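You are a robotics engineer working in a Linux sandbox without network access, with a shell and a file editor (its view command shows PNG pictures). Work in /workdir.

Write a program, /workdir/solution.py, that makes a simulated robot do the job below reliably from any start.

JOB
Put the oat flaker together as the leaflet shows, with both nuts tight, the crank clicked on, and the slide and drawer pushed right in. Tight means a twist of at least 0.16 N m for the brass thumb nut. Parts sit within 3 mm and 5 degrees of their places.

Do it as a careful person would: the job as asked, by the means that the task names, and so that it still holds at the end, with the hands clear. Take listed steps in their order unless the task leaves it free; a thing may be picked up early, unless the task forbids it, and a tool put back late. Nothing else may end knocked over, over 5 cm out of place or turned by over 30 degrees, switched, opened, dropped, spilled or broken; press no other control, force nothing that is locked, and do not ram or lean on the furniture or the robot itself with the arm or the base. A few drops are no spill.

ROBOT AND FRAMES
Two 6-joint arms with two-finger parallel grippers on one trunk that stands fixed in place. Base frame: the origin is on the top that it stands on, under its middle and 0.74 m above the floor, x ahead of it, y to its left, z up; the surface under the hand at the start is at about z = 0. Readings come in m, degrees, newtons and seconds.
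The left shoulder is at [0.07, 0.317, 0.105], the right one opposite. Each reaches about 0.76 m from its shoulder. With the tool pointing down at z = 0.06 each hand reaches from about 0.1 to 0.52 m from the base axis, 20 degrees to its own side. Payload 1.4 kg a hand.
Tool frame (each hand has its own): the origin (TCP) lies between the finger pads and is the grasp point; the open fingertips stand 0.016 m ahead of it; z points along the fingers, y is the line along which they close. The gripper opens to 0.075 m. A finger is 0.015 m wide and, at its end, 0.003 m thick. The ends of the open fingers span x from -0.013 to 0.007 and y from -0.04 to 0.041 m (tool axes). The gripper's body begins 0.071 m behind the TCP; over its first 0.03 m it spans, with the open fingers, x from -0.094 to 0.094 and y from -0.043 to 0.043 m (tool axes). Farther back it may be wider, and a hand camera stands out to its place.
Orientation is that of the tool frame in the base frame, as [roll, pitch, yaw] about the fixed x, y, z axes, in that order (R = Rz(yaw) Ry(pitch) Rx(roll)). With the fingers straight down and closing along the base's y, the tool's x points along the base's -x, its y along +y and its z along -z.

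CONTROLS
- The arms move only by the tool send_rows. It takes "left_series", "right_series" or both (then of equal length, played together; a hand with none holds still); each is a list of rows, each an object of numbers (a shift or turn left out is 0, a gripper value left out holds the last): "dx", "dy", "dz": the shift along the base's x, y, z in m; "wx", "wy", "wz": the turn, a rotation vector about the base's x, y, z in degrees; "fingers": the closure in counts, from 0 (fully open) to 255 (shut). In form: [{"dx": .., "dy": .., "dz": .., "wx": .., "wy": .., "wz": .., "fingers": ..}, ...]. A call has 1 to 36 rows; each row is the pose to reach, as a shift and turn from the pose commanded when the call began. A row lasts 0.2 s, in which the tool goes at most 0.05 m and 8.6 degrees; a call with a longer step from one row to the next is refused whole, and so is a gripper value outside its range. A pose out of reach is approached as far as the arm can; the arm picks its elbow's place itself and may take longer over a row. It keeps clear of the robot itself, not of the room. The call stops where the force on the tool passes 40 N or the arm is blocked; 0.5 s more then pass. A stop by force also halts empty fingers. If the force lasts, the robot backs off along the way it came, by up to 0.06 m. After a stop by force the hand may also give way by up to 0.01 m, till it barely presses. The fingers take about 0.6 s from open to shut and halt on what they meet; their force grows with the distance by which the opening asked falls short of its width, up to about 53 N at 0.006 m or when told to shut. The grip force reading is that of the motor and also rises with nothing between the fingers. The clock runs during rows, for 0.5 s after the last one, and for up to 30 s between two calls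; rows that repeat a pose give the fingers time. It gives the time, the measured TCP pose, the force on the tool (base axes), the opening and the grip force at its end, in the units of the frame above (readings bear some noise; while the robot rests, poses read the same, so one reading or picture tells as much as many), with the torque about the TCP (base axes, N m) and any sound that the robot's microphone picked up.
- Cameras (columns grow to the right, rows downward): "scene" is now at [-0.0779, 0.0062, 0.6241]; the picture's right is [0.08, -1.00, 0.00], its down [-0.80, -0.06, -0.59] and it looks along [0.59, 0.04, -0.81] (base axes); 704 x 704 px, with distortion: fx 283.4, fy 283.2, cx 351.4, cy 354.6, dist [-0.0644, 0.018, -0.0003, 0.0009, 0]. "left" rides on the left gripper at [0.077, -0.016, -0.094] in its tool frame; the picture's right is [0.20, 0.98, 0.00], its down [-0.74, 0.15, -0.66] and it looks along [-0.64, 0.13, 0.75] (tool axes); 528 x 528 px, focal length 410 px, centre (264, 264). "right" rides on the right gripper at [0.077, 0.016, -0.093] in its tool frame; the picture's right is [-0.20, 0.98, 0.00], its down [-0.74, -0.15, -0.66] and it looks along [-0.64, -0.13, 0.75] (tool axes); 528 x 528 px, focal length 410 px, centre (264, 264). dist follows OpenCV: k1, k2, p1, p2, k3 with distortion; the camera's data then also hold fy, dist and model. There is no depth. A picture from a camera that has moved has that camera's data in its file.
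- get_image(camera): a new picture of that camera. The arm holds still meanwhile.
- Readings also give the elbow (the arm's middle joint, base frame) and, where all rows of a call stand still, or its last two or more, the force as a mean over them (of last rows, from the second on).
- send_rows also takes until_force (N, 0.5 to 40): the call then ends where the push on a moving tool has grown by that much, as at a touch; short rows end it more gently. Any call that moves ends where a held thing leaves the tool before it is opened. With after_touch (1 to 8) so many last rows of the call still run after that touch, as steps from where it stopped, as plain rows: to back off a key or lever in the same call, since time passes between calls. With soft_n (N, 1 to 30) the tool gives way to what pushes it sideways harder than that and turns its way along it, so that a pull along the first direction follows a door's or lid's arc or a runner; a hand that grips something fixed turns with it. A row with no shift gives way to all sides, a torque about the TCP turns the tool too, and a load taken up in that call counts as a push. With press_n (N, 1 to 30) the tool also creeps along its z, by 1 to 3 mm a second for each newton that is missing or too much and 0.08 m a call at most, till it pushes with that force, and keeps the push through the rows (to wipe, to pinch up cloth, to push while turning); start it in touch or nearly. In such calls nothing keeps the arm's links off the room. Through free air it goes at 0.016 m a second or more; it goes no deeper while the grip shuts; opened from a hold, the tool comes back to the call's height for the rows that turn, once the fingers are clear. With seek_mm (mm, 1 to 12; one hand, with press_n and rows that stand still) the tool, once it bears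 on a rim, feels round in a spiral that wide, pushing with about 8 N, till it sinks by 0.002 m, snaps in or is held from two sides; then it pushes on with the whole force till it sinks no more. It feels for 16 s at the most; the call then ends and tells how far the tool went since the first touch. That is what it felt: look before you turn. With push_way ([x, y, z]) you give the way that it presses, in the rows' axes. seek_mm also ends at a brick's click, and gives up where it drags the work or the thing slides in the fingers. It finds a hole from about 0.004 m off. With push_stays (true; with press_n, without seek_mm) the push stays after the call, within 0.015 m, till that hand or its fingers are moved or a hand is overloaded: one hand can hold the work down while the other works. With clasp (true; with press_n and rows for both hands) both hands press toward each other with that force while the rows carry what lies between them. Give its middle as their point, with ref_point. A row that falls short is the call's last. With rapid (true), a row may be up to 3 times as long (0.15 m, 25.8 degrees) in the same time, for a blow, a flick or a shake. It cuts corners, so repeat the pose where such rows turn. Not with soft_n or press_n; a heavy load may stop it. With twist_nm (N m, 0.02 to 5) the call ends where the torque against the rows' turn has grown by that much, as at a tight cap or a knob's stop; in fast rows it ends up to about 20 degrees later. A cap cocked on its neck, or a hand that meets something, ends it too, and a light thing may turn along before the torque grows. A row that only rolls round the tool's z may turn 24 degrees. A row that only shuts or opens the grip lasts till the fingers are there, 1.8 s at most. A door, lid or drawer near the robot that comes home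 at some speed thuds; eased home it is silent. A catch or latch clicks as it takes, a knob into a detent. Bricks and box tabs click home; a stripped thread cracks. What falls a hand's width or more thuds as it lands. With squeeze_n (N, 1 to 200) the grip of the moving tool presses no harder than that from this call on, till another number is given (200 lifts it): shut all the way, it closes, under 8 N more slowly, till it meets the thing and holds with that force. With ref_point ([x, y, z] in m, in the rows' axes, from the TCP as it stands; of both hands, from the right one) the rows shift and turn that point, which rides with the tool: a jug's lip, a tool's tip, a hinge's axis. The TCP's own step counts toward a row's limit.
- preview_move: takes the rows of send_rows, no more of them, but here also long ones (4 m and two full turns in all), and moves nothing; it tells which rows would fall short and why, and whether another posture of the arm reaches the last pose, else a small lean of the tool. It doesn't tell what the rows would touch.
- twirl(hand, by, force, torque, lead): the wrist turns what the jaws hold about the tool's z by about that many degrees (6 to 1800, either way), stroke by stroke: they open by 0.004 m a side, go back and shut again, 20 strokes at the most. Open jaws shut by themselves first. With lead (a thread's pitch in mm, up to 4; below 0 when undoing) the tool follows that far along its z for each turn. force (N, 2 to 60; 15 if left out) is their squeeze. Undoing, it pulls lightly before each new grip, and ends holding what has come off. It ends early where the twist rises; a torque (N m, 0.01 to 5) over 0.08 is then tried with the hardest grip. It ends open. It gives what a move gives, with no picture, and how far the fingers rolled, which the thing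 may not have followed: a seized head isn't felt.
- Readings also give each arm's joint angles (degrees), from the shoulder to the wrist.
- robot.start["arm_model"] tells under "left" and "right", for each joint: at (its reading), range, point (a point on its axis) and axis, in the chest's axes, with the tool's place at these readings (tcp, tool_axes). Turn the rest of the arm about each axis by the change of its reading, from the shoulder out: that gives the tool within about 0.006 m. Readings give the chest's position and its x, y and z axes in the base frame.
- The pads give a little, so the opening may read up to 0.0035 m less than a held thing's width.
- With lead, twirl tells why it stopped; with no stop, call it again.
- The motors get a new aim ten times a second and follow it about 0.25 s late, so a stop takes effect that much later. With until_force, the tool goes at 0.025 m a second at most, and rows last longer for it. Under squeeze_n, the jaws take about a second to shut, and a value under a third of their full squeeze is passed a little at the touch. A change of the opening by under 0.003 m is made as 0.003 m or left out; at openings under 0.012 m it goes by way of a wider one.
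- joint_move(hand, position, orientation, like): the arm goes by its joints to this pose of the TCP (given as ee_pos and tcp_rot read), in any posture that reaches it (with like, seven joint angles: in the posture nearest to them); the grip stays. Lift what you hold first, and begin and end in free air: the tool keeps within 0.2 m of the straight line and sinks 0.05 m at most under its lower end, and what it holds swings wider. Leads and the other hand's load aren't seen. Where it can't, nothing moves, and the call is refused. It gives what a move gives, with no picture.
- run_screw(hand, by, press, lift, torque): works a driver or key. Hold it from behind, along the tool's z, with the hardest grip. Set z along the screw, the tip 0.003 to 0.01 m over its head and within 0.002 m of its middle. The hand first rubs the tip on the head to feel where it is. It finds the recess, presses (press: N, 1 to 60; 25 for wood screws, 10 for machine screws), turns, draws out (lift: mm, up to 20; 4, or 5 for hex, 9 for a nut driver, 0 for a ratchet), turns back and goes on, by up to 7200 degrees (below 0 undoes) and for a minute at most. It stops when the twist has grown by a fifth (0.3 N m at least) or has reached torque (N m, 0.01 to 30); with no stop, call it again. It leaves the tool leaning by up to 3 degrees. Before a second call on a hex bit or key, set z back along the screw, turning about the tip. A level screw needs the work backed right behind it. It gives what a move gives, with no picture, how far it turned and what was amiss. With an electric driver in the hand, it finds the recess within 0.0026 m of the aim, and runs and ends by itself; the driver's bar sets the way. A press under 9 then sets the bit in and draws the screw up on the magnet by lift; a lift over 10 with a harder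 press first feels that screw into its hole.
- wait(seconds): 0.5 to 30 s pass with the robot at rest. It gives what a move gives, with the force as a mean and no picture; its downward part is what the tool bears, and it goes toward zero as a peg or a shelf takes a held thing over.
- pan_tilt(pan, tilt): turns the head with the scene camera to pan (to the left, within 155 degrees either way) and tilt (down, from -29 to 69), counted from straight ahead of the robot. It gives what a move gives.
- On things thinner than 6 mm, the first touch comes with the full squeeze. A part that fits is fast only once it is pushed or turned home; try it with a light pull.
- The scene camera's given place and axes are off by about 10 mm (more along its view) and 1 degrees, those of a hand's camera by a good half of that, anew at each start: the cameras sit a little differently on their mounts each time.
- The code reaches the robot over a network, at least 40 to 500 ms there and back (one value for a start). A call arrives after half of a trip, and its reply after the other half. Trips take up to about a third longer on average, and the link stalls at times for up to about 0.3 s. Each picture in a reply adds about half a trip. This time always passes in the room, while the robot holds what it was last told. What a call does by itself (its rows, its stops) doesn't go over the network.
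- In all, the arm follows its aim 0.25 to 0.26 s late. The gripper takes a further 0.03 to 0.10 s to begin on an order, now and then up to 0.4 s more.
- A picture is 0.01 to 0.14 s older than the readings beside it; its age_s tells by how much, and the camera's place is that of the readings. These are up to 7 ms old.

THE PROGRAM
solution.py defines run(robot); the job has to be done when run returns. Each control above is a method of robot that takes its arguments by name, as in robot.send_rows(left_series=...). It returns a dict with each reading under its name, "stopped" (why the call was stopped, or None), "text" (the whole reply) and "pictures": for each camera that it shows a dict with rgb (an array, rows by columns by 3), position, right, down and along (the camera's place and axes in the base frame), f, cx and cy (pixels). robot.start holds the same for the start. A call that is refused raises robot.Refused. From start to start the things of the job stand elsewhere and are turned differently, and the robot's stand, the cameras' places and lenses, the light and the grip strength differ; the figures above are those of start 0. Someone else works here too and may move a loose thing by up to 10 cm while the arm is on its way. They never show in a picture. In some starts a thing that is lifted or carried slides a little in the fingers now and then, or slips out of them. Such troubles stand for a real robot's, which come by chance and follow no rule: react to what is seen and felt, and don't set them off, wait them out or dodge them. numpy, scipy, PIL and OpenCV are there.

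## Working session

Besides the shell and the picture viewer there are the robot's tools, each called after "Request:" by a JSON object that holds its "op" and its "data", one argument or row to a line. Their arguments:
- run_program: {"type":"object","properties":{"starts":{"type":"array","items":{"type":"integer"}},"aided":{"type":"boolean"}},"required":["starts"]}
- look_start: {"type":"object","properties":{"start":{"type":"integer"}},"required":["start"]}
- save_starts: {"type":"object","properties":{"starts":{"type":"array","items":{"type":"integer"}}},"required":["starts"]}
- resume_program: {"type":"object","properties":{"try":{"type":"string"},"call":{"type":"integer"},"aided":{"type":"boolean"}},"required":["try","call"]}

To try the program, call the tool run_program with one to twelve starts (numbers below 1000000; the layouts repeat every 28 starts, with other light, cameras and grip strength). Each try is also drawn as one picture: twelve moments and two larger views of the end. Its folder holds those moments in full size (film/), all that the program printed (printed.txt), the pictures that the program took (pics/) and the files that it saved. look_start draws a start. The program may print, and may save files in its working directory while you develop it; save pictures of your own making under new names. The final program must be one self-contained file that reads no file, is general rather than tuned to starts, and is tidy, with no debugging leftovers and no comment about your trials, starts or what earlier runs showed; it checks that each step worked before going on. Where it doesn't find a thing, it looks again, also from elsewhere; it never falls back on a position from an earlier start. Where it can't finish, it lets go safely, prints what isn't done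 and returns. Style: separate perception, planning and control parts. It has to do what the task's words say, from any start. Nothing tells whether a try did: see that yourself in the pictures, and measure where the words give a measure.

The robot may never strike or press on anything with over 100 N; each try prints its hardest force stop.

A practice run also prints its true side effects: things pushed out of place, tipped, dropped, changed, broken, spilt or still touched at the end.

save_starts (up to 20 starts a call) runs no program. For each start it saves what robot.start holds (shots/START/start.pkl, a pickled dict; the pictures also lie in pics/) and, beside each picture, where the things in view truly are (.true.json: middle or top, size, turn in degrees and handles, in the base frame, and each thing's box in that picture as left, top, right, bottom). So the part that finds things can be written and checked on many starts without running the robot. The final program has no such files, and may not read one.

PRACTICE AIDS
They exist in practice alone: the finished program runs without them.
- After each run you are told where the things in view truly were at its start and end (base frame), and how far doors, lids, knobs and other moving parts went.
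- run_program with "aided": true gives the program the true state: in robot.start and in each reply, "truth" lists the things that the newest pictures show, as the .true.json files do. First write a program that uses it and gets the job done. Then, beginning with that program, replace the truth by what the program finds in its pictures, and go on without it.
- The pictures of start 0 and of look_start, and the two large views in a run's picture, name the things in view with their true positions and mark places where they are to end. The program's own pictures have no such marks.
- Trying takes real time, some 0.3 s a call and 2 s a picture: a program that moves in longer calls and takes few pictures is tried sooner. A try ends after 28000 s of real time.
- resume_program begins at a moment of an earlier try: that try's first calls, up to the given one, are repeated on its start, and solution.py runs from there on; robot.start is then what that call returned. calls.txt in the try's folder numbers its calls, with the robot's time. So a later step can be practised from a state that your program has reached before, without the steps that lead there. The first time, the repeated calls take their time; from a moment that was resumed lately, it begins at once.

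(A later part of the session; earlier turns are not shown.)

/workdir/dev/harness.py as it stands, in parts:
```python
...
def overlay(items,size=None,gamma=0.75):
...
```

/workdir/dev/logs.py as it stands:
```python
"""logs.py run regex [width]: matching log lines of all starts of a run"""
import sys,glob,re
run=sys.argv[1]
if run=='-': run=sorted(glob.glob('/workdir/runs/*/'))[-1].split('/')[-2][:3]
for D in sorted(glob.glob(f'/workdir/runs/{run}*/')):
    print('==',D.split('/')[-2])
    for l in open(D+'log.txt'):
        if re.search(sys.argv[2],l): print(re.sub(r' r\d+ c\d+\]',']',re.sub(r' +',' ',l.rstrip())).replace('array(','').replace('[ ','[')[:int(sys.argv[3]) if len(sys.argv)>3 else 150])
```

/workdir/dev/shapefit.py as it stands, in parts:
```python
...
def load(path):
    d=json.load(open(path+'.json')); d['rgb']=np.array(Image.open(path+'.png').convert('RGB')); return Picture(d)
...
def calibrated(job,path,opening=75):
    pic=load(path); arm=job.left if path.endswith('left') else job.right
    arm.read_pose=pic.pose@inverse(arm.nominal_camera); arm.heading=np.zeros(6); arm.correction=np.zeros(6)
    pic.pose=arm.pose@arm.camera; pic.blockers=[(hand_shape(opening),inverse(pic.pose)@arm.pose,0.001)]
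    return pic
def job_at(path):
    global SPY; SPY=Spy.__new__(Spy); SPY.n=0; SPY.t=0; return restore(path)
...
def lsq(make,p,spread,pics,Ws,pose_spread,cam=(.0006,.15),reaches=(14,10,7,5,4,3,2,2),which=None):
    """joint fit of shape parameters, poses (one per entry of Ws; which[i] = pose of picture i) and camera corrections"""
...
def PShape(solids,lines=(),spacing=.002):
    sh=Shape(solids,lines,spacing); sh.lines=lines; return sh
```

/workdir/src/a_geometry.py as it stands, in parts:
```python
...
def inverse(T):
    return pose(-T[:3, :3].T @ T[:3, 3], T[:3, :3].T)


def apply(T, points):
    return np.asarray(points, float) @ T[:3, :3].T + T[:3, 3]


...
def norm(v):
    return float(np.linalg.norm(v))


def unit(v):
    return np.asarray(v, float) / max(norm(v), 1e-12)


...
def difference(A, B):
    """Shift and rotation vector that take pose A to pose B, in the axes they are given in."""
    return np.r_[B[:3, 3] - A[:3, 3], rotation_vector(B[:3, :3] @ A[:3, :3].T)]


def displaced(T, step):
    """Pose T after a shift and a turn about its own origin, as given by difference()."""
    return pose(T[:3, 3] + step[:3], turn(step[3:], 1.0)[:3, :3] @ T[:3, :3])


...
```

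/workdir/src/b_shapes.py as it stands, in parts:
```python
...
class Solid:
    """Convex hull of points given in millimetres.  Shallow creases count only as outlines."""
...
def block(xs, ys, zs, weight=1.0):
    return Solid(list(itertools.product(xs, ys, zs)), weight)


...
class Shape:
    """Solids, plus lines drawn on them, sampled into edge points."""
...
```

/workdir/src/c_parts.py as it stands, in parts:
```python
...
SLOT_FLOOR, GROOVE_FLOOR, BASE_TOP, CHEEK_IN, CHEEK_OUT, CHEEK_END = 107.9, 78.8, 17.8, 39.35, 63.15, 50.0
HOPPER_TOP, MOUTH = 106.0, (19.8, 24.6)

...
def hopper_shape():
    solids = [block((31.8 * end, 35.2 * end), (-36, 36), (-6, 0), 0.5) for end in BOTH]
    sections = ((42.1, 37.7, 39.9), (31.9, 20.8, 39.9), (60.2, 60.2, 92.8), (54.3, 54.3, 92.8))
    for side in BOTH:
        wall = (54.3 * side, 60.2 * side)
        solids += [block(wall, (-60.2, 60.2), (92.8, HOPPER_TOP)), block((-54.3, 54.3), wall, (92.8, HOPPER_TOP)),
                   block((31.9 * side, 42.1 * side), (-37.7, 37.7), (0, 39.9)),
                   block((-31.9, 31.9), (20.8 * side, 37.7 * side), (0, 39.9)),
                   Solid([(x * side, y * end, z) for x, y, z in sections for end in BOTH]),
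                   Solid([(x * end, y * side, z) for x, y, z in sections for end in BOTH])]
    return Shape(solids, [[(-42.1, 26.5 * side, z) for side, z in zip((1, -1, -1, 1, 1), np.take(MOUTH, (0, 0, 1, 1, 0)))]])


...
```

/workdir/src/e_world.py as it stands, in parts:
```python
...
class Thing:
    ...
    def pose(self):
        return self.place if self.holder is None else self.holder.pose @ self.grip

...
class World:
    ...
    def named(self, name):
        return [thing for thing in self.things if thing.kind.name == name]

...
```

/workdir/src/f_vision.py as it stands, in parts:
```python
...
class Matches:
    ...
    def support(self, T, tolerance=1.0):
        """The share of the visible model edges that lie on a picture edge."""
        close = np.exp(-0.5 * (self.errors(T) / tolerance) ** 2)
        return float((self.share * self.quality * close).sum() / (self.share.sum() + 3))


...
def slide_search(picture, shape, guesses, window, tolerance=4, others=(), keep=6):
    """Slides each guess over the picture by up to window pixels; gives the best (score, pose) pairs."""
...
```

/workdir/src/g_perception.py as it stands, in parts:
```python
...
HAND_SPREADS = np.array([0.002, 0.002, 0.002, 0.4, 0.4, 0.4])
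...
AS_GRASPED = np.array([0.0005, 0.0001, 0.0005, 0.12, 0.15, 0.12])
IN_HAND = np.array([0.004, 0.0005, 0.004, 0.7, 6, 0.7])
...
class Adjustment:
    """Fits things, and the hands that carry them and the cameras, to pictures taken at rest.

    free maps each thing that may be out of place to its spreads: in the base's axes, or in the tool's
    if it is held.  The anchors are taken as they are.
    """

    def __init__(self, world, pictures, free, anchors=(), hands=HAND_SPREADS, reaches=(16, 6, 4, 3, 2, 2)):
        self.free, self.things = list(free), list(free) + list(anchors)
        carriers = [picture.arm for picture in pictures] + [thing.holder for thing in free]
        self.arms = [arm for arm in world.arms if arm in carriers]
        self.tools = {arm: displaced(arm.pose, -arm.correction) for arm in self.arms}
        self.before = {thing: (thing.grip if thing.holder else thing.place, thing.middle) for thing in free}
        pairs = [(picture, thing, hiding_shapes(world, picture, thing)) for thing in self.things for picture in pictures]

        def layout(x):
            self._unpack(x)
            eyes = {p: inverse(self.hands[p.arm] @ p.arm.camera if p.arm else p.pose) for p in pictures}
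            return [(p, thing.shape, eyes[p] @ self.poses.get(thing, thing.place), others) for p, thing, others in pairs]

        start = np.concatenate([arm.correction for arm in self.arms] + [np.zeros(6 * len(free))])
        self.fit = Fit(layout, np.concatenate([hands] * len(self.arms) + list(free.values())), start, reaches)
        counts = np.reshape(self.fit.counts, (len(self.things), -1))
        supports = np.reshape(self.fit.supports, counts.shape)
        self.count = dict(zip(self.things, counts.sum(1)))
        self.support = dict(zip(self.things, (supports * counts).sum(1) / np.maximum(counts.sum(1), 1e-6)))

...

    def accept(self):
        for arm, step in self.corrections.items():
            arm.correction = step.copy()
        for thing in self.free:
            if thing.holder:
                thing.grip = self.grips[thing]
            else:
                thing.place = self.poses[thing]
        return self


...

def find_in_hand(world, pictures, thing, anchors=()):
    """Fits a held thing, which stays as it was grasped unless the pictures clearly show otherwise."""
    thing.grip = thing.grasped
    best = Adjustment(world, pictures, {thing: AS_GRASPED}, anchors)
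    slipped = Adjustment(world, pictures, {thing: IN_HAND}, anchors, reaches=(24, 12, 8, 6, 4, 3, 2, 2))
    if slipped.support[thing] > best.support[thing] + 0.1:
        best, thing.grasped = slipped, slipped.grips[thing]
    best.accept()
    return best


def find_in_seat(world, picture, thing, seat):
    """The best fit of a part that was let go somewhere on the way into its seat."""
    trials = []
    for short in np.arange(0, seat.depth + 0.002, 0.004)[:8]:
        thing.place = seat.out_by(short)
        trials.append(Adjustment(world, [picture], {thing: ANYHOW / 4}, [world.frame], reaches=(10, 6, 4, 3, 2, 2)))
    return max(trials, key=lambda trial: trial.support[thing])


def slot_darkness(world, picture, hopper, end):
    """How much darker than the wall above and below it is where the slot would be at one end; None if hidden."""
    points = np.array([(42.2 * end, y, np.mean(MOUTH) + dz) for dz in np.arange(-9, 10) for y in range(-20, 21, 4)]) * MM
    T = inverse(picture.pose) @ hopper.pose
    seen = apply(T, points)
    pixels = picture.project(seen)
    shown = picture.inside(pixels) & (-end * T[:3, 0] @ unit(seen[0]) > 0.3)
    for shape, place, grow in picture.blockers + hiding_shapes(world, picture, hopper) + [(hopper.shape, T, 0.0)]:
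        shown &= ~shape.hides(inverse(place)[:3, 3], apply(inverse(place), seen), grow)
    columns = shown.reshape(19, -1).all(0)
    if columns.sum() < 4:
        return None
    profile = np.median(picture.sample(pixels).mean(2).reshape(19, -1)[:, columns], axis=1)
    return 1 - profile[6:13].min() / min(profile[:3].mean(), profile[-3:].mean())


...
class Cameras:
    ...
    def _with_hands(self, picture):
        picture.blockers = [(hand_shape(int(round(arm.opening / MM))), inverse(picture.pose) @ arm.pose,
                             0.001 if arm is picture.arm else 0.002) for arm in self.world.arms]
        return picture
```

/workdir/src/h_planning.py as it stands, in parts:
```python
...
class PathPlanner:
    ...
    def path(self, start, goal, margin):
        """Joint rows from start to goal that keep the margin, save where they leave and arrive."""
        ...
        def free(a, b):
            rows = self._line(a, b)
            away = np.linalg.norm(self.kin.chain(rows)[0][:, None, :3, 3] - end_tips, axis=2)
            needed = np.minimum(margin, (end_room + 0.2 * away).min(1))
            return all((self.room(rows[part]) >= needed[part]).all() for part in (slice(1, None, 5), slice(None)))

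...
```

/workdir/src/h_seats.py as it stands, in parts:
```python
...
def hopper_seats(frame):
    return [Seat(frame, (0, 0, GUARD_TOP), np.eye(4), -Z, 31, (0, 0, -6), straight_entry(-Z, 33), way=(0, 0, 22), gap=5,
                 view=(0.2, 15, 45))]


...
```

View /workdir/view/a.png

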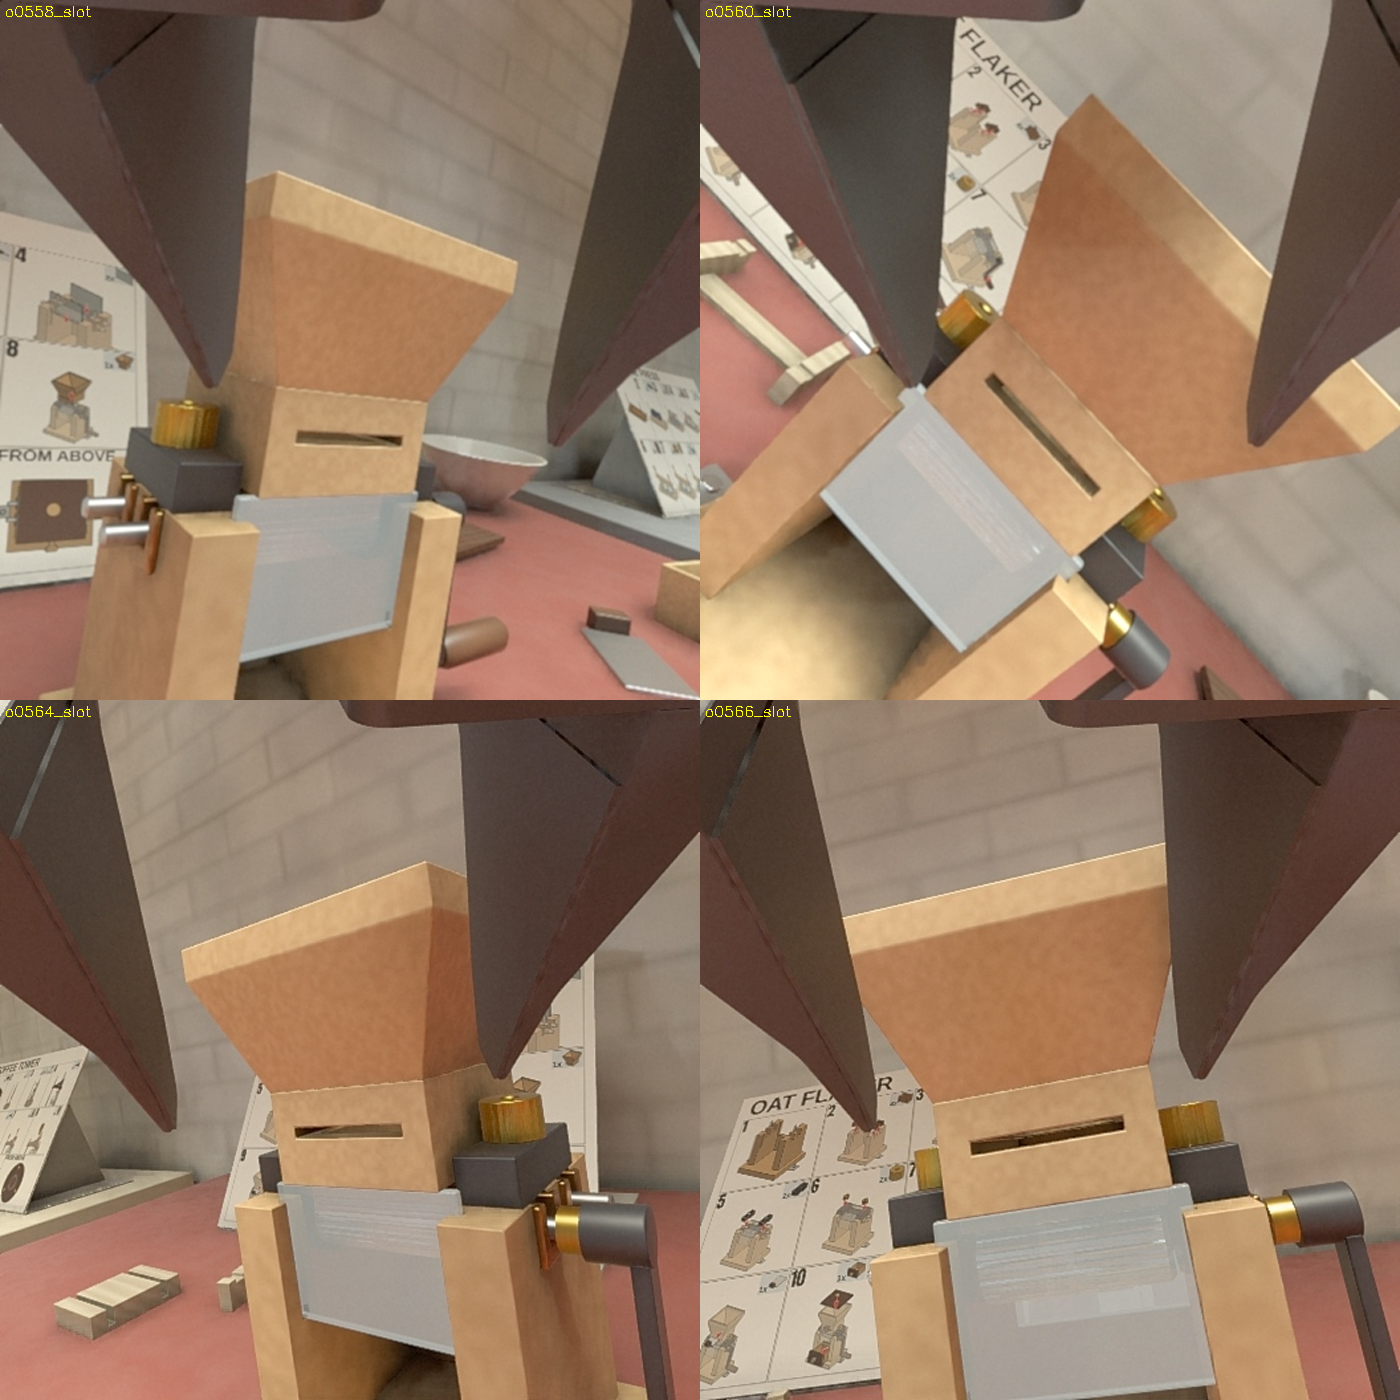

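```bash
cd /workdir; cat > /tmp/f2.py <<'EOF'
exec(open('/workdir/dev/shapefit.py').read())
job=job_at('/workdir/runs/032_start16/ck0554.pkl'); w=job.world
D='/workdir/runs/032_start16/pics/'
pics=[calibrated(job,D+q) for q in ('620_left','622_left','626_right','628_right')]
h=w.named('hopper')[0]
print(difference(hopper_seats(w.frame.place)[0].home,h.place)*U)
h.place=hopper_seats(w.frame.place)[0].home
for pic,arm in zip(pics,(job.left,job.left,job.right,job.right)):
    pic.blockers+=[(t.shape,inverse(pic.pose)@t.pose,0) for t in w.things if t.kind.name in('nut','clamp','frame')]
def make(m0,m1,mw,bx,by,z1,z2,top,R):
    solids=[block((-bx,bx),(-by,by),(0,z1)),Solid([(x*s,y*e,z) for x,y,z in((bx,by,z1),(R,R,z2)) for s in BOTH for e in BOTH]),block((-R,R),(-R,R),(z2,top))]
    return PShape(solids,[[(-bx, mw * side, z) for side, z in zip((1, -1, -1, 1, 1), (m0,m0,m1,m1,m0))]],.001)
p=dict(m0=19.8,m1=24.6,mw=26.5,bx=42.1,by=37.7,z1=39.9,z2=92.8,top=106,R=60.2)
lsq(make,p,{**{k:.7 for k in p},'R':.1},pics,[h.place],np.array([.002]*3+[1]*3),(.001,.25),reaches=(14,10,7,5,4,3,2,2,2))
for pic,arm in zip(pics,(job.left,job.left,job.right,job.right)):
    arm.read_pose=load(D+('620_left','622_left','626_right','628_right')[pics.index(pic)]).pose@inverse(arm.nominal_camera); pic.arm=arm; pic.blockers=pic.blockers[:1]
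    a=Adjustment(w,[pic],{h:ANYHOW},[w.frame]); print([round(v,2) for v in a.support.values()],difference(h.place,a.poses[h])*U,a.corrections[arm]*U)
EOF
python /tmp/f2.py
```

```text
[-0.13 -0.85  0.13  0.7   0.09  0.07]
m0=20.18(0.05) m1=24.90(0.07) mw=26.40(0.09) bx=41.82(0.14) by=37.94(0.07) z1=40.10(0.07) z2=92.58(0.16) top=106.44(0.18) R=60.16(0.09)
[[-0.5, -0.3, 0.3, -0.0, 0.3, -0.2], [-0.5, 0.6, 0.4, -0.1, 0.2, -0.1], [-0.4, 0.1, -0.2, -0.2, -0.2, 0.0], [0.5, -0.7, -0.1, 0.1, 0.1, 0.0], [0.6, 0.1, -0.2, 0.2, -0.0, -0.1]]
support [0.82, 0.79, 0.9, 0.94]
[np.float64(0.73), np.float64(0.72)] [ 1.47 -1.37  0.16  0.27  0.27 -0.54] [-0.39  0.11  0.26 -0.09  0.2   0.04]
[np.float64(0.73), np.float64(0.62)] [ 0.45  0.09  1.37  0.09 -0.86  0.29] [-1.16  0.05 -0.11 -0.11 -0.52  0.08]
[np.float64(0.86), np.float64(0.72)] [ 0.58  0.52  0.15 -0.16  0.21  0.04] [ 0.43 -0.36 -0.27  0.06  0.1  -0.05]
[np.float64(0.82), np.float64(0.62)] [-0.2   0.34 -0.3  -0.1   0.83  0.88] [ 1.25 -0.19  0.46  0.17  0.66 -0.01]
```

```bash
cd /workdir; python dev/logs.py 018 'inspect|error' 150 | cut -c1-130 | awk '{$1="";$2="";$3="";$4=""; print}' | cut -c1-75 | paste - - | cut -c1-150; grep -h -E 'fit|hover|entered|sunk|seated|error|closed' runs/032_start16/log.txt | cut -c1-200
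```

```text
   	    bush 0.75/212 frame 0.79/242 x [[0.4, 0.5, -0.2, 0.1, -0.2, 0.1], [-0.0
    [-0.35 -0.11 0.37 0.15 1.72 0.86]	    bush 0.75/166 frame 0.80/255 x [[0.9, 0.2, 0.2, 0.1, -0.2, -0.0], [0.7,
    [0.6 -0.23 0.06 0.01 0.76 0.06]	    bush 0.83/206 frame 0.80/353 x [[0.3, 0.8, 0.5, 0.2, -0.1, 0.0], [0.2, 
    [-0.11 -0.06 0.08 0.18 1.86 0.27]	    bush 0.82/182 frame 0.83/412 x [[0.0, 0.7, 0.7, 0.0, -0.2, 0.0], [0.6, 
    [0.3 0.28 -0.01 0.08 1.58 0.11]	   
    bush 0.69/174 frame 0.74/201 x [[0.6, 0.4, -0.1, -0.2, -0.2, 0.1], [1.1	    [0.67 0.09 -0.32 0.31 2.43 0.3 ]
    bush 0.75/181 frame 0.77/314 x [[0.4, -0.0, -0.1, 0.1, -0.1, -0.0], [-0	    [-0.54 0.13 0.7 -0.01 0.56 -0.14]
    bush 0.73/201 frame 0.79/320 x [[0.4, 0.3, -0.1, 0.1, -0.1, -0.0], [0.7	    [0.2 0.29 -0.7 0.98 2.4 0.73]
    bush 0.79/199 frame 0.82/367 x [[0.8, -0.4, 0.4, -0.1, -0.1, 0.0], [0.2	    [-0.04 -0.13 0.42 -0.45 1.12 -0.65]
    short roller 0.70/109 frame 0.79/317 x [[-0.7, -0.5, -0.3, 0.1, -0.1, -	    roller [-0.09 0.59 2.23 0.56 -0.29 0.16]
    long roller 0.60/130 frame 0.75/284 x [[-1.2, -1.2, -0.7, -0.0, -0.1, -	    roller [1.65 0.08 -0.21 -0.29 0.3 -0.19]
    guard 0.87/110 frame 0.68/295 x [[-0.9, -0.8, -0.2, -0.0, 0.2, -0.1], [	    [-0.37 -0.3 -0.42 0.02 0.46 0.28]
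    guard 0.87/107 frame 0.69/315 x [[-1.0, -0.3, 0.2, 0.1, -0.0, -0.0], [0	    [0.1 0.03 -0.4 0.04 0.26 0.05]
    clamp 0.83/165 frame 0.55/55 x [[0.5, 0.3, 0.1, -0.0, -0.2, 0.1], [0.3,	    [0.25 0.11 0.26 -0.21 0.23 0.05]
    clamp 0.83/179 frame 0.44/94 x [[-0.5, -0.4, 0.1, -0.1, -0.2, 0.0], [-0	    [-0.17 0.54 0.63 -0.18 0.16 -0.58]
   	    bush 0.80/199 frame 0.79/261 x [[0.7, 0.3, -0.4, -0.1, 0.1, -0.1], [0.5
    [0.33 -0. 0.43 0.02 0.79 0.26]	    bush 0.79/217 frame 0.80/345 x [[0.5, -0.5, -0.3, 0.0, -0.0, -0.1], [-0
    [-0.32 -0.05 0.62 -0.29 0.47 -1.16]	    bush 0.76/162 frame 0.81/417 x [[0.7, 1.3, 0.3, 0.0, 0.0, 0.1], [1.7, 0
    [2.3 0.47 0.02 -0.44 -3.04 -0.85]	   
    bush 0.79/207 frame 0.80/311 x [[0.7, 0.3, 0.2, 0.0, -0.1, -0.1], [0.7,	    [0.52 -0.32 -0.12 -0.03 0.91 -1.06]
    bush 0.80/205 frame 0.83/348 x [[0.6, -0.1, 0.1, 0.0, -0.0, -0.1], [0.4	    [0.27 -0.18 -0.01 -0.13 0.83 -0.63]
    bush 0.81/223 frame 0.80/378 x [[0.3, 0.4, 0.3, 0.0, -0.0, 0.0], [0.5, 	    [0.34 -0.19 0.23 0.03 0.94 -0.75]
[528 1138s r77 c2]   fit locate hopper hopper 0.72/1226 x [[-0.0, -0.0, 0.0, -0.1, -0.1, -0.0], [0.2, 0.3, -0.0, 0.0, 0.0, -0.0]]
[533 1155s r89 c4]   fit before grasp hopper 0.79/509 x [[-0.0, 0.0, -1.5, -0.7, -0.0, 0.0], [0.4, -0.8, 0.0, 0.0, 0.0, 0.0]]
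[535 1160s r91 c4] closed 7.3 5.9 [-0.45  3.02 -1.16 -0.56  0.09  0.45] [0.2 2.3 2.3]
[537 1161s r94 c4]   fit sight hopper 0.31/487 x [[0.0, 0.0, 0.0, 0.0, -0.0, 0.0], [-1.4, 1.0, -2.6, -0.6, -1.6, 0.1]]
[542 1169s r104 c5]   fit sight hopper 0.50/974 frame 0.59/312 x [[-1.4, 0.0, -0.1, 0.0, -0.4, -0.0], [-0.7, 1.0, -4.0, -2.3, 3.8, -0.3], [-0.6, -0.0, -1.6, -0.8, -0.5, 0.9]]
[545 1173s r109 c5]   fit sight hopper 0.49/957 frame 0.56/326 x [[-1.3, -0.1, 0.0, 0.1, -0.4, -0.0], [-0.7, 1.6, -3.7, -2.6, 3.5, -0.3], [-0.2, -0.0, 0.2, -0.1, 0.0, 0.1]]
[545 1173s r109 c5] hover [-1.78 -2.75 -6.19 -1.2   0.59 -0.13]
[546 1176s r111 c5] entered 0 short 2.2 [ 0.19  1.19  2.22  0.33 -0.22  0.04] [1.6 0.2 1.5]
[547 1177s r113 c5] sunk 1.5 short 0.2 [ 0.3   1.19  0.22  0.33 -0.22  0.04] [0.8 2.  1.2]
[550 1178s r116 c6]   fit sight hopper 0.50/1011 frame 0.55/304 x [[-1.6, -0.5, 0.1, 0.1, -0.4, -0.1], [0.3, 2.7, -3.8, -2.8, 3.5, -0.6], [-0.2, 0.1, -0.3, -0.3, 0.0, 0.2]]
[550 1178s r116 c6] seated [-0.77 -0.43  0.93 -0.12  0.08  0.  ]
[554 1182s r120 c6]   fit inspect hopper 0.54/1007 frame 0.58/283 x [[-1.0, -1.0, 1.0, 0.4, -0.0, 0.0], [2.5, 2.9, -7.8, -2.3, 1.7, -0.4], [0.6, -1.2, -0.8, 0.8, 0.0, 0.1]]
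[554 1182s r120 c6] error [-0.13 -0.85  0.13  0.7   0.09  0.07]
```

```bash
cd /workdir; cp -r src snap/s04; python - <<'EOF'
import re
def sub(f,a,b):
    s=open(f).read(); assert s.count(a)==1,(f,a,s.count(a)); open(f,'w').write(s.replace(a,b))
sub('src/c_parts.py','HOPPER_TOP, MOUTH = 106.0, (19.8, 24.6)','HOPPER_TOP, HOPPER_FRONT, MOUTH = 106.2, 42.0, (20.1, 25.0)')
s=open('src/c_parts.py').read()
s=s.replace('sections = ((42.1, 37.7, 39.9), (31.9, 20.8, 39.9), (60.2, 60.2, 92.8), (54.3, 54.3, 92.8))','sections = ((HOPPER_FRONT, 37.8, 40), (31.9, 20.8, 40), (60.2, 60.2, 92.7), (54.3, 54.3, 92.7))')
s=s.replace('(92.8, HOPPER_TOP)','(92.7, HOPPER_TOP)').replace('block((31.9 * side, 42.1 * side), (-37.7, 37.7), (0, 39.9))','block((31.9 * side, HOPPER_FRONT * side), (-37.8, 37.8), (0, 40))').replace('(20.8 * side, 37.7 * side), (0, 39.9))','(20.8 * side, 37.8 * side), (0, 40))')
s=s.replace('''    return Shape(solids, [[(-42.1, 26.5 * side, z) for side, z in zip((1, -1, -1, 1, 1), np.take(MOUTH, (0, 0, 1, 1, 0)))]])''','''    slot = [(-HOPPER_FRONT, 26.4 * side, MOUTH[level]) for side, level in ((1, 0), (-1, 0), (-1, 1), (1, 1), (1, 0))]
    return Shape(solids, [slot])''')
open('src/c_parts.py','w').write(s)
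sub('src/g_perception.py','(42.2 * end, y,','((HOPPER_FRONT + 0.1) * end, y,')
sub('src/g_perception.py','''    if it is held.  The anchors are taken as they are.
    """

    def __init__(self, world, pictures, free, anchors=(), hands=HAND_SPREADS, reaches=(16, 6, 4, 3, 2, 2)):''','''    if it is held.  The anchors are taken as they are.  The search for the things begins at the given steps.
    """

    def __init__(self, world, pictures, free, anchors=(), reaches=(16, 6, 4, 3, 2, 2), steps=0.0):''')
sub('src/g_perception.py','''[np.zeros(6 * len(free))])
        self.fit = Fit(layout, np.concatenate([hands] * len(self.arms) + list(free.values())), start, reaches)''','''[np.zeros(6 * len(free)) + steps])
        self.fit = Fit(layout, np.concatenate([HAND_SPREADS] * len(self.arms) + list(free.values())), start, reaches)''')
s=open('src/g_perception.py').read()
a=s.index('def find_in_hand'); b=s.index('def find_in_seat')
s=s[:a]+'''def slips(picture, thing, spreads, keep=3):
    """Steps by which a held thing may have slid or drooped in the fingers, to judge from their camera's picture."""
    camera = thing.holder.camera
    steps = np.random.default_rng(0).normal(0, spreads, (250, 6))
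    guesses = [inverse(camera) @ displaced(np.eye(4), step) @ thing.grip for step in steps]
    return [difference(np.eye(4), camera @ T @ inverse(thing.grip)) for _, T in slide_search(picture, thing.shape, guesses, 14, 6, keep=keep)]


def find_in_hand(world, pictures, thing, anchors=()):
    """Fits a held thing, which stays as it was grasped unless the pictures clearly show otherwise."""
    thing.grip = thing.grasped
    lever = abs(apply(thing.grip, thing.shape.middle)[1])
    spreads = IN_HAND + 40 * lever * np.r_[0, 0, 0, 1, 0, 1]
    unmoved = Adjustment(world, pictures, {thing: AS_GRASPED}, anchors)
    fits = [Adjustment(world, pictures, {thing: spreads}, anchors, (24, 12, 8, 6, 4, 3, 2, 2))]
    if max(unmoved.support[thing], fits[0].support[thing]) < 0.6:
        fits += [Adjustment(world, pictures, {thing: spreads}, anchors, (12, 8, 6, 4, 3, 2, 2), step)
                 for step in slips(pictures[0], thing, spreads)]
    moved = max(fits, key=lambda fit: fit.support[thing])
    if moved.support[thing] < unmoved.support[thing] + 0.1:
        return unmoved.accept()
    thing.grasped = moved.grips[thing]
    return moved.accept()


'''+s[b:]
open('src/g_perception.py','w').write(s)
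EOF
cat > /tmp/f3.py <<'EOF'
exec(open('/workdir/dev/shapefit.py').read())
job=job_at('/workdir/runs/032_start16/ck0537.pkl'); w=job.world
P=sorted(glob.glob('/workdir/runs/032_start16/pics/*.png')); print([os.path.basename(p) for p in P[-18:]])
th=w.named('hopper')[0]; arm=th.holder
for p in P[-18:]:
    pic=load(p[:-4])
    if norm(pic.pose[:3,3]-(arm.read_pose@arm.nominal_camera)[:3,3])<0.001:
        pic.arm,pic.pose=arm,arm.pose@arm.camera; job.cameras._with_hands(pic)
        g0=th.grasped=inverse(KINDS['hopper'].grasps[np.argmin(np.abs(KINDS['hopper'].grasps-inverse(th.grip)).sum(axis=(1,2)))])
        t=time.time(); a=find_in_hand(w,[pic],th); print(p,a.support[th],difference(np.eye(4),th.grip@inverse(g0))*U,time.time()-t)
        cv2.imwrite('/workdir/view/a.png',overlay(a.fit.items)[...,::-1])
EOF
python /tmp/f3.py
```

```text
['586_right.png', '589_left.png', '591_left.png', '594_right.png', '599_right.png', '602_left.png', '603_right.png', '604_left.png', '606_right.png', '607_left.png', '611_right.png', '612_left.png', '615_left.png', '616_right.png', '620_left.png', '622_left.png', '626_right.png', '628_right.png']
/workdir/runs/032_start16/pics/599_right.png 0.4970085354616345 [ 5.23  0.39  2.74 -4.47 11.43  4.03] 0.45029187202453613
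```

View /workdir/view/a.png

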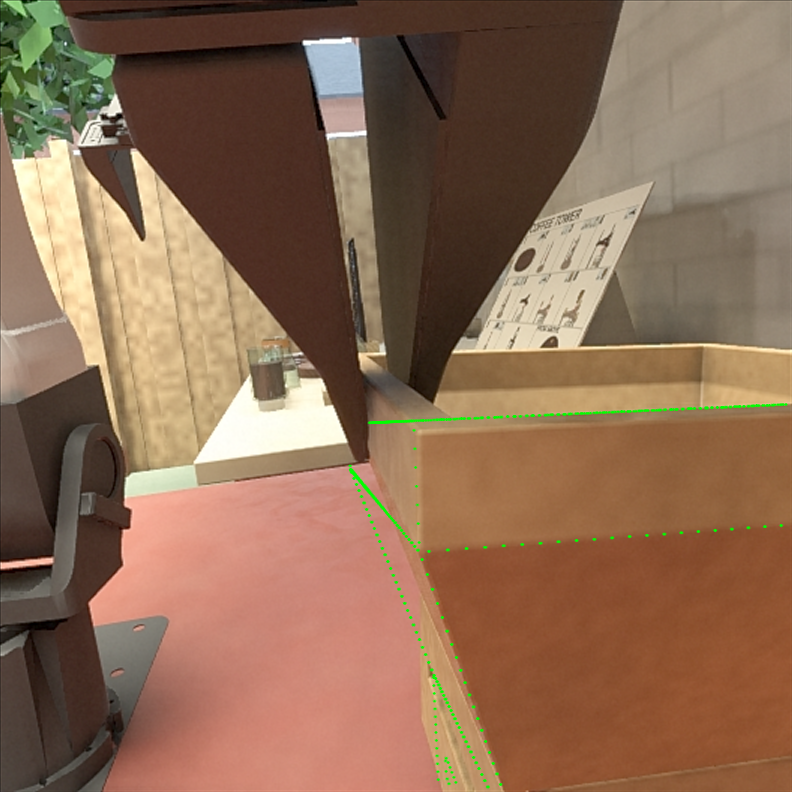

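```bash
cd /workdir; cat > /tmp/f3.py <<'EOF'
exec(open('/workdir/dev/shapefit.py').read())
job=job_at('/workdir/runs/032_start16/ck0537.pkl'); w=job.world
th=w.named('hopper')[0]; arm=th.holder
pic=load('/workdir/runs/032_start16/pics/599_right')
pic.arm,pic.pose=arm,arm.pose@arm.camera; job.cameras._with_hands(pic)
g0=th.grasped=th.grip=inverse(KINDS['hopper'].grasps[np.argmin(np.abs(KINDS['hopper'].grasps-inverse(th.grip)).sum(axis=(1,2)))])
sp=IN_HAND+40*.057*np.r_[0,0,0,1,0,1]
c=apply(g0,th.shape.middle); ax=unit(np.cross(c,-arm.pose[2,:3])); print(c,ax)
best=None
for st in [np.r_[0,0,0,ax*k] for k in (0,2,4,6,8)]+slips(pic,th,sp,6)+slips(pic,th,sp/2,6):
    a=Adjustment(w,[pic],{th:sp},(),(12,8,6,4,3,2,2),st); print(st*U,'->',a.fit.x[6:]*U,'%.2f %d'%(a.support[th],a.count[th]))
    if best is None or (a.support[th]-.25)*a.count[th]>(best.support[th]-.25)*best.count[th]: best=a
cv2.imwrite('/workdir/view/a.png',overlay(best.fit.items)[...,::-1])
EOF
python /tmp/f3.py
```

```text
[ 0.03 -0.06  0.05] [-0.76  0.12  0.64]
[ 0.  0.  0. -0.  0.  0.] -> [-1.7   0.9  -3.46 -0.68 -1.9   0.16] 0.31 490
[ 0.    0.    0.   -1.52  0.23  1.28] -> [-1.59  0.24  1.56 -2.84  0.22  2.94] 0.40 483
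[ 0.    0.    0.   -3.05  0.47  2.55] -> [-2.22  0.27  0.67 -3.52  0.49  3.47] 0.50 566
[ 0.    0.    0.   -4.57  0.7   3.83] -> [-1.83 -0.82 -0.54 -4.61 -0.02  3.74] 0.55 558
[ 0.    0.    0.   -6.09  0.93  5.1 ] -> [-1.99 -0.9  -0.11 -4.61  0.14  3.79] 0.57 561
[ 2.94  0.03  6.33 -5.48 11.03  4.06] -> [ 5.24  0.45  2.7  -4.54 11.42  3.98] 0.50 279
[-2.71 -3.23  0.32  0.43  1.32  7.21] -> [-1.91 -2.12 -0.45 -0.84  1.68  6.  ] 0.39 442
[-0.26 -0.41 -1.1  -1.75  2.01  3.48] -> [-2.63 -0.14  0.11 -2.75  1.21  4.19] 0.48 469
[-2.61 -1.25 -1.32 -3.34 -0.28  4.95] -> [-2.39  0.32 -2.32 -3.99  0.11  4.02] 0.61 559
[-0.62  1.9  -0.39 -4.15  1.79  0.  ] -> [-2.49 -0.57 -1.15 -4.5   0.49  3.79] 0.60 558
[-0.1   0.23 -1.04 -5.15  8.39  5.06] -> [-1.99 -1.34  3.17 -2.81  8.94  5.6 ] 0.62 380
[-1.73  1.19  1.18 -2.02  1.93  2.22] -> [-2.81  0.37  0.21 -3.44  1.16  3.71] 0.55 562
[-2.13 -0.24  1.51 -4.15 -0.44  2.32] -> [-2.25 -0.9  -0.33 -4.66 -0.24  3.79] 0.55 564
[-0.66  1.78 -0.36 -1.7   2.58  2.54] -> [-2.81  0.38  0.25 -3.42  1.19  3.7 ] 0.54 562
[-0.39  2.61 -1.2  -3.58  2.55  0.94] -> [-2.47 -0.54 -1.2  -4.49  0.49  3.78] 0.60 557
[-1.67  1.89 -1.77 -3.14  3.23  1.83] -> [-3.51  0.79 -1.47 -3.16  2.62  4.07] 0.50 528
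[ 0.64  1.15 -0.95 -1.05  3.68  3.  ] -> [-1.41 -0.95 -1.83 -2.14  1.54  5.24] 0.44 438
```

```bash
cd /workdir; cat > dev/ed.py <<'EOF'
def sub(f,a,b):
    f='/workdir/src/'+[x for x in __import__('os').listdir('/workdir/src') if x.startswith(f)][0]
    s=open(f).read(); assert s.count(a)==1,(f,a,s.count(a)); open(f,'w').write(s.replace(a,b))
def span(f,a,b,new):
    """replace from a up to (not including) b; b=None: to the end"""
    f='/workdir/src/'+[x for x in __import__('os').listdir('/workdir/src') if x.startswith(f)][0]
    s=open(f).read(); assert s.count(a)==1,(f,a,s.count(a)); i=s.index(a); j=len(s) if b is None else s.index(b,i+1); open(f,'w').write(s[:i]+new+s[j:])
EOF
python - <<'EOF'
exec(open('/workdir/dev/ed.py').read())
span('g_p','def slips','def find_in_seat','''def slips(picture, thing, spreads):
    """Steps by which a held thing may have drooped under its weight, or slid as its hand's picture suggests."""
    camera, middle = thing.holder.camera, apply(thing.grip, thing.shape.middle)
    droop = np.r_[0, 0, 0, 100 * np.cross(middle, -thing.holder.pose[2, :3])]
    steps = np.random.default_rng(0).normal(0, spreads, (250, 6))
    guesses = [inverse(camera) @ displaced(np.eye(4), step) @ thing.grip for step in steps]
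    slid = [camera @ T @ inverse(thing.grip) for _, T in slide_search(picture, thing.shape, guesses, 14, 6, keep=3)]
    return [droop * part for part in (0.5, 1, 1.5) if norm(droop) > 2] + [difference(np.eye(4), T) for T in slid]


def find_in_hand(world, pictures, thing, anchors=()):
    """Fits a held thing, which stays as it was grasped unless the pictures clearly show otherwise."""
    thing.grip = thing.grasped
    spreads = IN_HAND + 40 * abs(apply(thing.grip, thing.shape.middle)[1]) * np.r_[0, 0, 0, 1, 0, 1]
    unmoved = Adjustment(world, pictures, {thing: AS_GRASPED}, anchors)
    fits = [Adjustment(world, pictures, {thing: spreads}, anchors, (24, 12, 8, 6, 4, 3, 2, 2))]
    if max(unmoved.support[thing], fits[0].support[thing]) < 0.6:
        fits += [Adjustment(world, pictures, {thing: spreads}, anchors, (12, 8, 6, 4, 3, 2, 2), step)
                 for step in slips(pictures[0], thing, spreads)]
    moved = max(fits, key=lambda fit: fit.merit(thing))
    if moved.merit(thing) < unmoved.merit(thing) + 0.1 * unmoved.count[thing]:
        return unmoved.accept()
    thing.grasped = moved.grips[thing]
    return moved.accept()


''')
sub('g_p','''    def accept(self):''','''    def merit(self, thing):
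        """How many more of a thing's edge points were found than chance would give."""
        return (self.support[thing] - 0.25) * self.count[thing]

    def accept(self):''')
EOF
sed -n 1,166p src/g_survey.py
```

```text
# =====================================================================================
# Perception: taking stock of the table
# =====================================================================================


def disc(radius):
    return cv2.getStructuringElement(cv2.MORPH_ELLIPSE, (2 * radius + 1,) * 2)


def best_apart(rated, kind, count):
    """The best of some pairs of a score and a pose, leaving out those that are much the same."""
    chosen = []
    for _, place in sorted(rated, key=lambda pair: -pair[0]):
        if len(chosen) < count and all(norm(apply(place - other, kind.shape.middle)) > 0.15 * kind.shape.radius
                                       or np.abs(place - other)[:3, :3].max() > 0.1 for other in chosen):
            chosen.append(place)
    return chosen


class Stocktaking:
    """Explains what stands out from the table in one picture, thing by thing.

    Its map is 1 where something is still unexplained, -1 on the bare table and 0 where nothing can be told,
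    as beyond the table's far edge.
    """

    def __init__(self, world, picture):
        self.world, self.picture, self.back = world, picture, inverse(picture.pose)
        bare = (picture.tints[..., 0] > 0.72) & (np.abs(picture.tints[..., 1]) < 0.12)
        self.map = np.where(bare, -1, 1).astype(np.float32)
        spots = picture.on_table(np.dstack(np.meshgrid(*[np.arange(picture.size)] * 2)))
        if world.table is None:
            world.table = self._table_edges(bare, spots)
        self.beyond = (spots[..., 0] > world.table[1, 0]).astype(np.float32)
        self.map[((spots[..., :2] < world.table[0]) | (spots[..., :2] > world.table[1])).any(-1)] = 0
        for shape, T, _ in picture.blockers:
            self._cross_out(shape, T, 0.003)
        for arm in world.arms:
            self._cross_out(arm_shape(arm), self.back, 0.0)
        for thing in world.things:
            if thing.shape.depth(apply(inverse(thing.pose), picture.pose[None, :3, 3]))[0] > 0.02:
                self._cross_out(thing.shape, self.back @ thing.pose, 0.004)

    @staticmethod
    def _table_edges(bare, spots):
        within = bare & (np.abs(spots[..., 0] - 0.5) < 0.45) & (np.abs(spots[..., 1]) < 1)
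        labels = ndimage.label(cv2.morphologyEx(within.astype(np.uint8), cv2.MORPH_OPEN, disc(3)))[0]
        points = spots[labels == np.argmax(np.bincount(labels[labels > 0]))]
        return np.percentile(points[:, :2], [0.2, 99.8], axis=0) + [[0, 0.03], [-0.02, -0.03]]

    def _cross_out(self, shape, T, margin):
        pixels = margin * self.picture.f / max(apply(T, shape.middle)[2], 0.1)
        self.map[cv2.dilate(self.picture.outline(shape, T), disc(int(pixels + 1))) > 0] = 0

    def _seeds(self, kind, lying, count):
        """Spots on the table where there is a patch of about the right size."""
        step = max(0.004, kind.shape.radius / 4)
        xs, ys = (np.arange(low, high, step) for low, high in self.world.table.T)
        spots = np.array([(x, y, min(apply(lying, kind.shape.middle)[2], 0.065)) for x in xs for y in ys])
        points = apply(self.back, spots)
        keep = (points[:, 2] > 0.05) & self.picture.inside(self.picture.project(points))
        spots, points = spots[keep], points[keep]
        pixels, radii = self.picture.project(points), kind.shape.radius * self.picture.f / points[:, 2:]
        sums = cv2.integral(np.maximum(self.map, 0))

        def mean(part):
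            (a, b), (c, d) = (np.clip(pixels + sign * part * radii + 1, 0, self.picture.size).astype(int).T for sign in BOTH)
            return (sums[b, a] - sums[b, c] - sums[d, a] + sums[d, c]) / np.maximum((a - c) * (b - d), 1)

        merit, chosen = mean(0.5) - 1.3 * mean(1.6) + 0.5 * mean(1.0), []
        while len(chosen) < count and len(merit) and merit.max() > 0.03:
            chosen.append(spots[np.argmax(merit)])
            merit[np.linalg.norm(spots - chosen[-1], axis=1) < kind.shape.radius] = 0
        return chosen

    def _slide(self, shape, place, window):
        """Slides a shape's outline over the map; gives the best contrast and the pose that has it."""
        T = self.back @ place
        pixels, middle = self.picture.project(apply(T, shape.corners)), apply(place, shape.middle)
        extent = np.ptp(pixels, axis=0).max()
        scale = 1 + int(extent // 60)
        reach = int(window * extent / scale)
        corner = np.floor(pixels.min(0)) - 4 * scale
        width, height = (np.ptp(pixels, axis=0) / scale).astype(int) + 10
        inside = self.picture.outline(shape, T, np.zeros((height, width), np.uint8), corner, scale)
        around = cv2.dilate(inside, disc(3)) - inside
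        inside, around = ((mask / max(2 * mask.sum(), 1)).astype(np.float32) for mask in (inside, around))
        warp = np.c_[scale * np.eye(2), corner - reach * scale + (scale - 1) / 2]

        def overlap(image, kernel):
            patch = cv2.warpAffine(image, warp, (width + 2 * reach, height + 2 * reach),
                                   flags=cv2.INTER_LINEAR | cv2.WARP_INVERSE_MAP)
            return cv2.matchTemplate(patch, kernel, cv2.TM_CCORR)

        tall = overlap(self.beyond, inside) if middle[2] > 0.03 else 0
        _, contrast, _, best = cv2.minMaxLoc(overlap(self.map, inside - around) + tall)
        pixel = self.picture.project(apply(self.back, middle)) + scale * (np.array(best) - reach)
        return contrast, pose(self.picture.on_table(pixel, middle[2]) - middle) @ place

    def _fitted(self, kind, place):
        """The pose that the picture's edges make of a guess, and how well they bear it out."""
        thing = Thing(kind, place)
        pixels = kind.shape.radius * self.picture.f / apply(self.back, thing.middle)[2]
        reaches = (20, 8) * int(pixels > 60) + (8,) * int(pixels > 25) + (5, 3, 2, 2)
        fit = Adjustment(self.world, [self.picture], {thing: ON_TABLE * (1 + (pixels > 60))}, hands=HAND_SPREADS / 100,
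                         reaches=reaches)
        return fit.poses[thing], fit.support[thing]

    def _score(self, kind, place, support):
        outline = self.picture.outline(kind.shape, self.back @ place) > 0
        fresh = outline & (self.map > 0)
        if fresh.sum() < 0.15 * outline.sum() or not fresh.any():
            return 0.0
        odd = 0.0 if kind.tint is None else max(0.0, norm(self.picture.tints[fresh].mean(0) - kind.tint) - 0.15)
        return self._slide(kind.shape, place, 0)[0] + 0.7 * support - odd

    def candidates(self, kind, poses):
        """Fitted poses, each with its support, for a kind of thing that lies in one of these ways."""
        found = []
        for lying in poses:
            for spot in self._seeds(kind, lying, 6 + kind.count):
                yaws = kind.yaws(lying, 15, 180 if self.world.frame else kind.facing)
                trials = [self._slide(kind.shape, kind.at(spot, yaw, lying), 0.3) for yaw in yaws]
                found += sorted(trials, key=lambda pair: -pair[0])[:3]
        found = [self._slide(kind.shape, place, 0.1) for place in best_apart(found, kind, 24)]
        return [self._fitted(kind, place) for place in best_apart(found, kind, 4 + 4 * kind.count)]

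    def _take(self, name, place):
        self._cross_out(self.world.add(name, place).shape, self.back @ place, 0.004)

    def missing(self, kind):
        return len(self.world.named(kind.name)) < kind.count

    def find(self, kinds, tumbled=False, least=0.7):
        """Lets the missing kinds compete for what is unexplained, and adds the winners to the world."""
        entries = [[np.inf, kind, *found] for kind in filter(self.missing, kinds)
                   for found in self.candidates(kind, kind.lying if tumbled else kind.lying[:1])]
        while entries:
            entry = max(entries, key=lambda each: each[0])
            bound, kind, place, support = entry
            entry[0] = self._score(kind, place, support) if self.missing(kind) else 0.0
            if entry[0] < least:
                entries = [each for each in entries if each is not entry]
            elif entry[0] >= bound:
                log('found', kind.name, round(entry[0], 2), apply(place, kind.shape.middle) * 1e3) if self.world.frame or entry[0] < 1 else 0  #D
                self._take(kind.name, place)
                for name, T in STANDS.get(kind.name, ()):
                    self._take(name, place @ T)

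    def find_all(self):
        """The first stocktaking: everything lies as it was set out, the rollers and guards on their stands."""
        stood = [name for members in STANDS.values() for name, _ in members]
        kinds = [kind for kind in KINDS.values() if kind.name not in stood and kind.name not in STANDS]
        for name, members in STANDS.items():
            stand = KINDS[name]
            shape = merged([(stand.shape, np.eye(4))] + [(KINDS[member].shape, T) for member, T in members])
            kinds.append(Kind(name, shape, tint=stand.tint, alike=stand.alike, facing=stand.facing))
        for least in (1.1, 1.0, 0.85, 0.7):
            self.find(kinds, least=least)


def arm_shape(arm):
    """A rough hull of an arm's links, in the base frame."""
    joints = [arm.kin.mount[:3, 3], *arm.kin.chain(arm.joints)[1][0]]
    ball = np.vstack([sign * np.eye(3) for sign in BOTH] + [np.array(list(itertools.product(BOTH, repeat=3))) * 0.58]) * 0.042
    return Shape([Solid(np.vstack([a + ball, b + ball]) / MM, 0) for a, b in zip(joints, joints[1:])])
```

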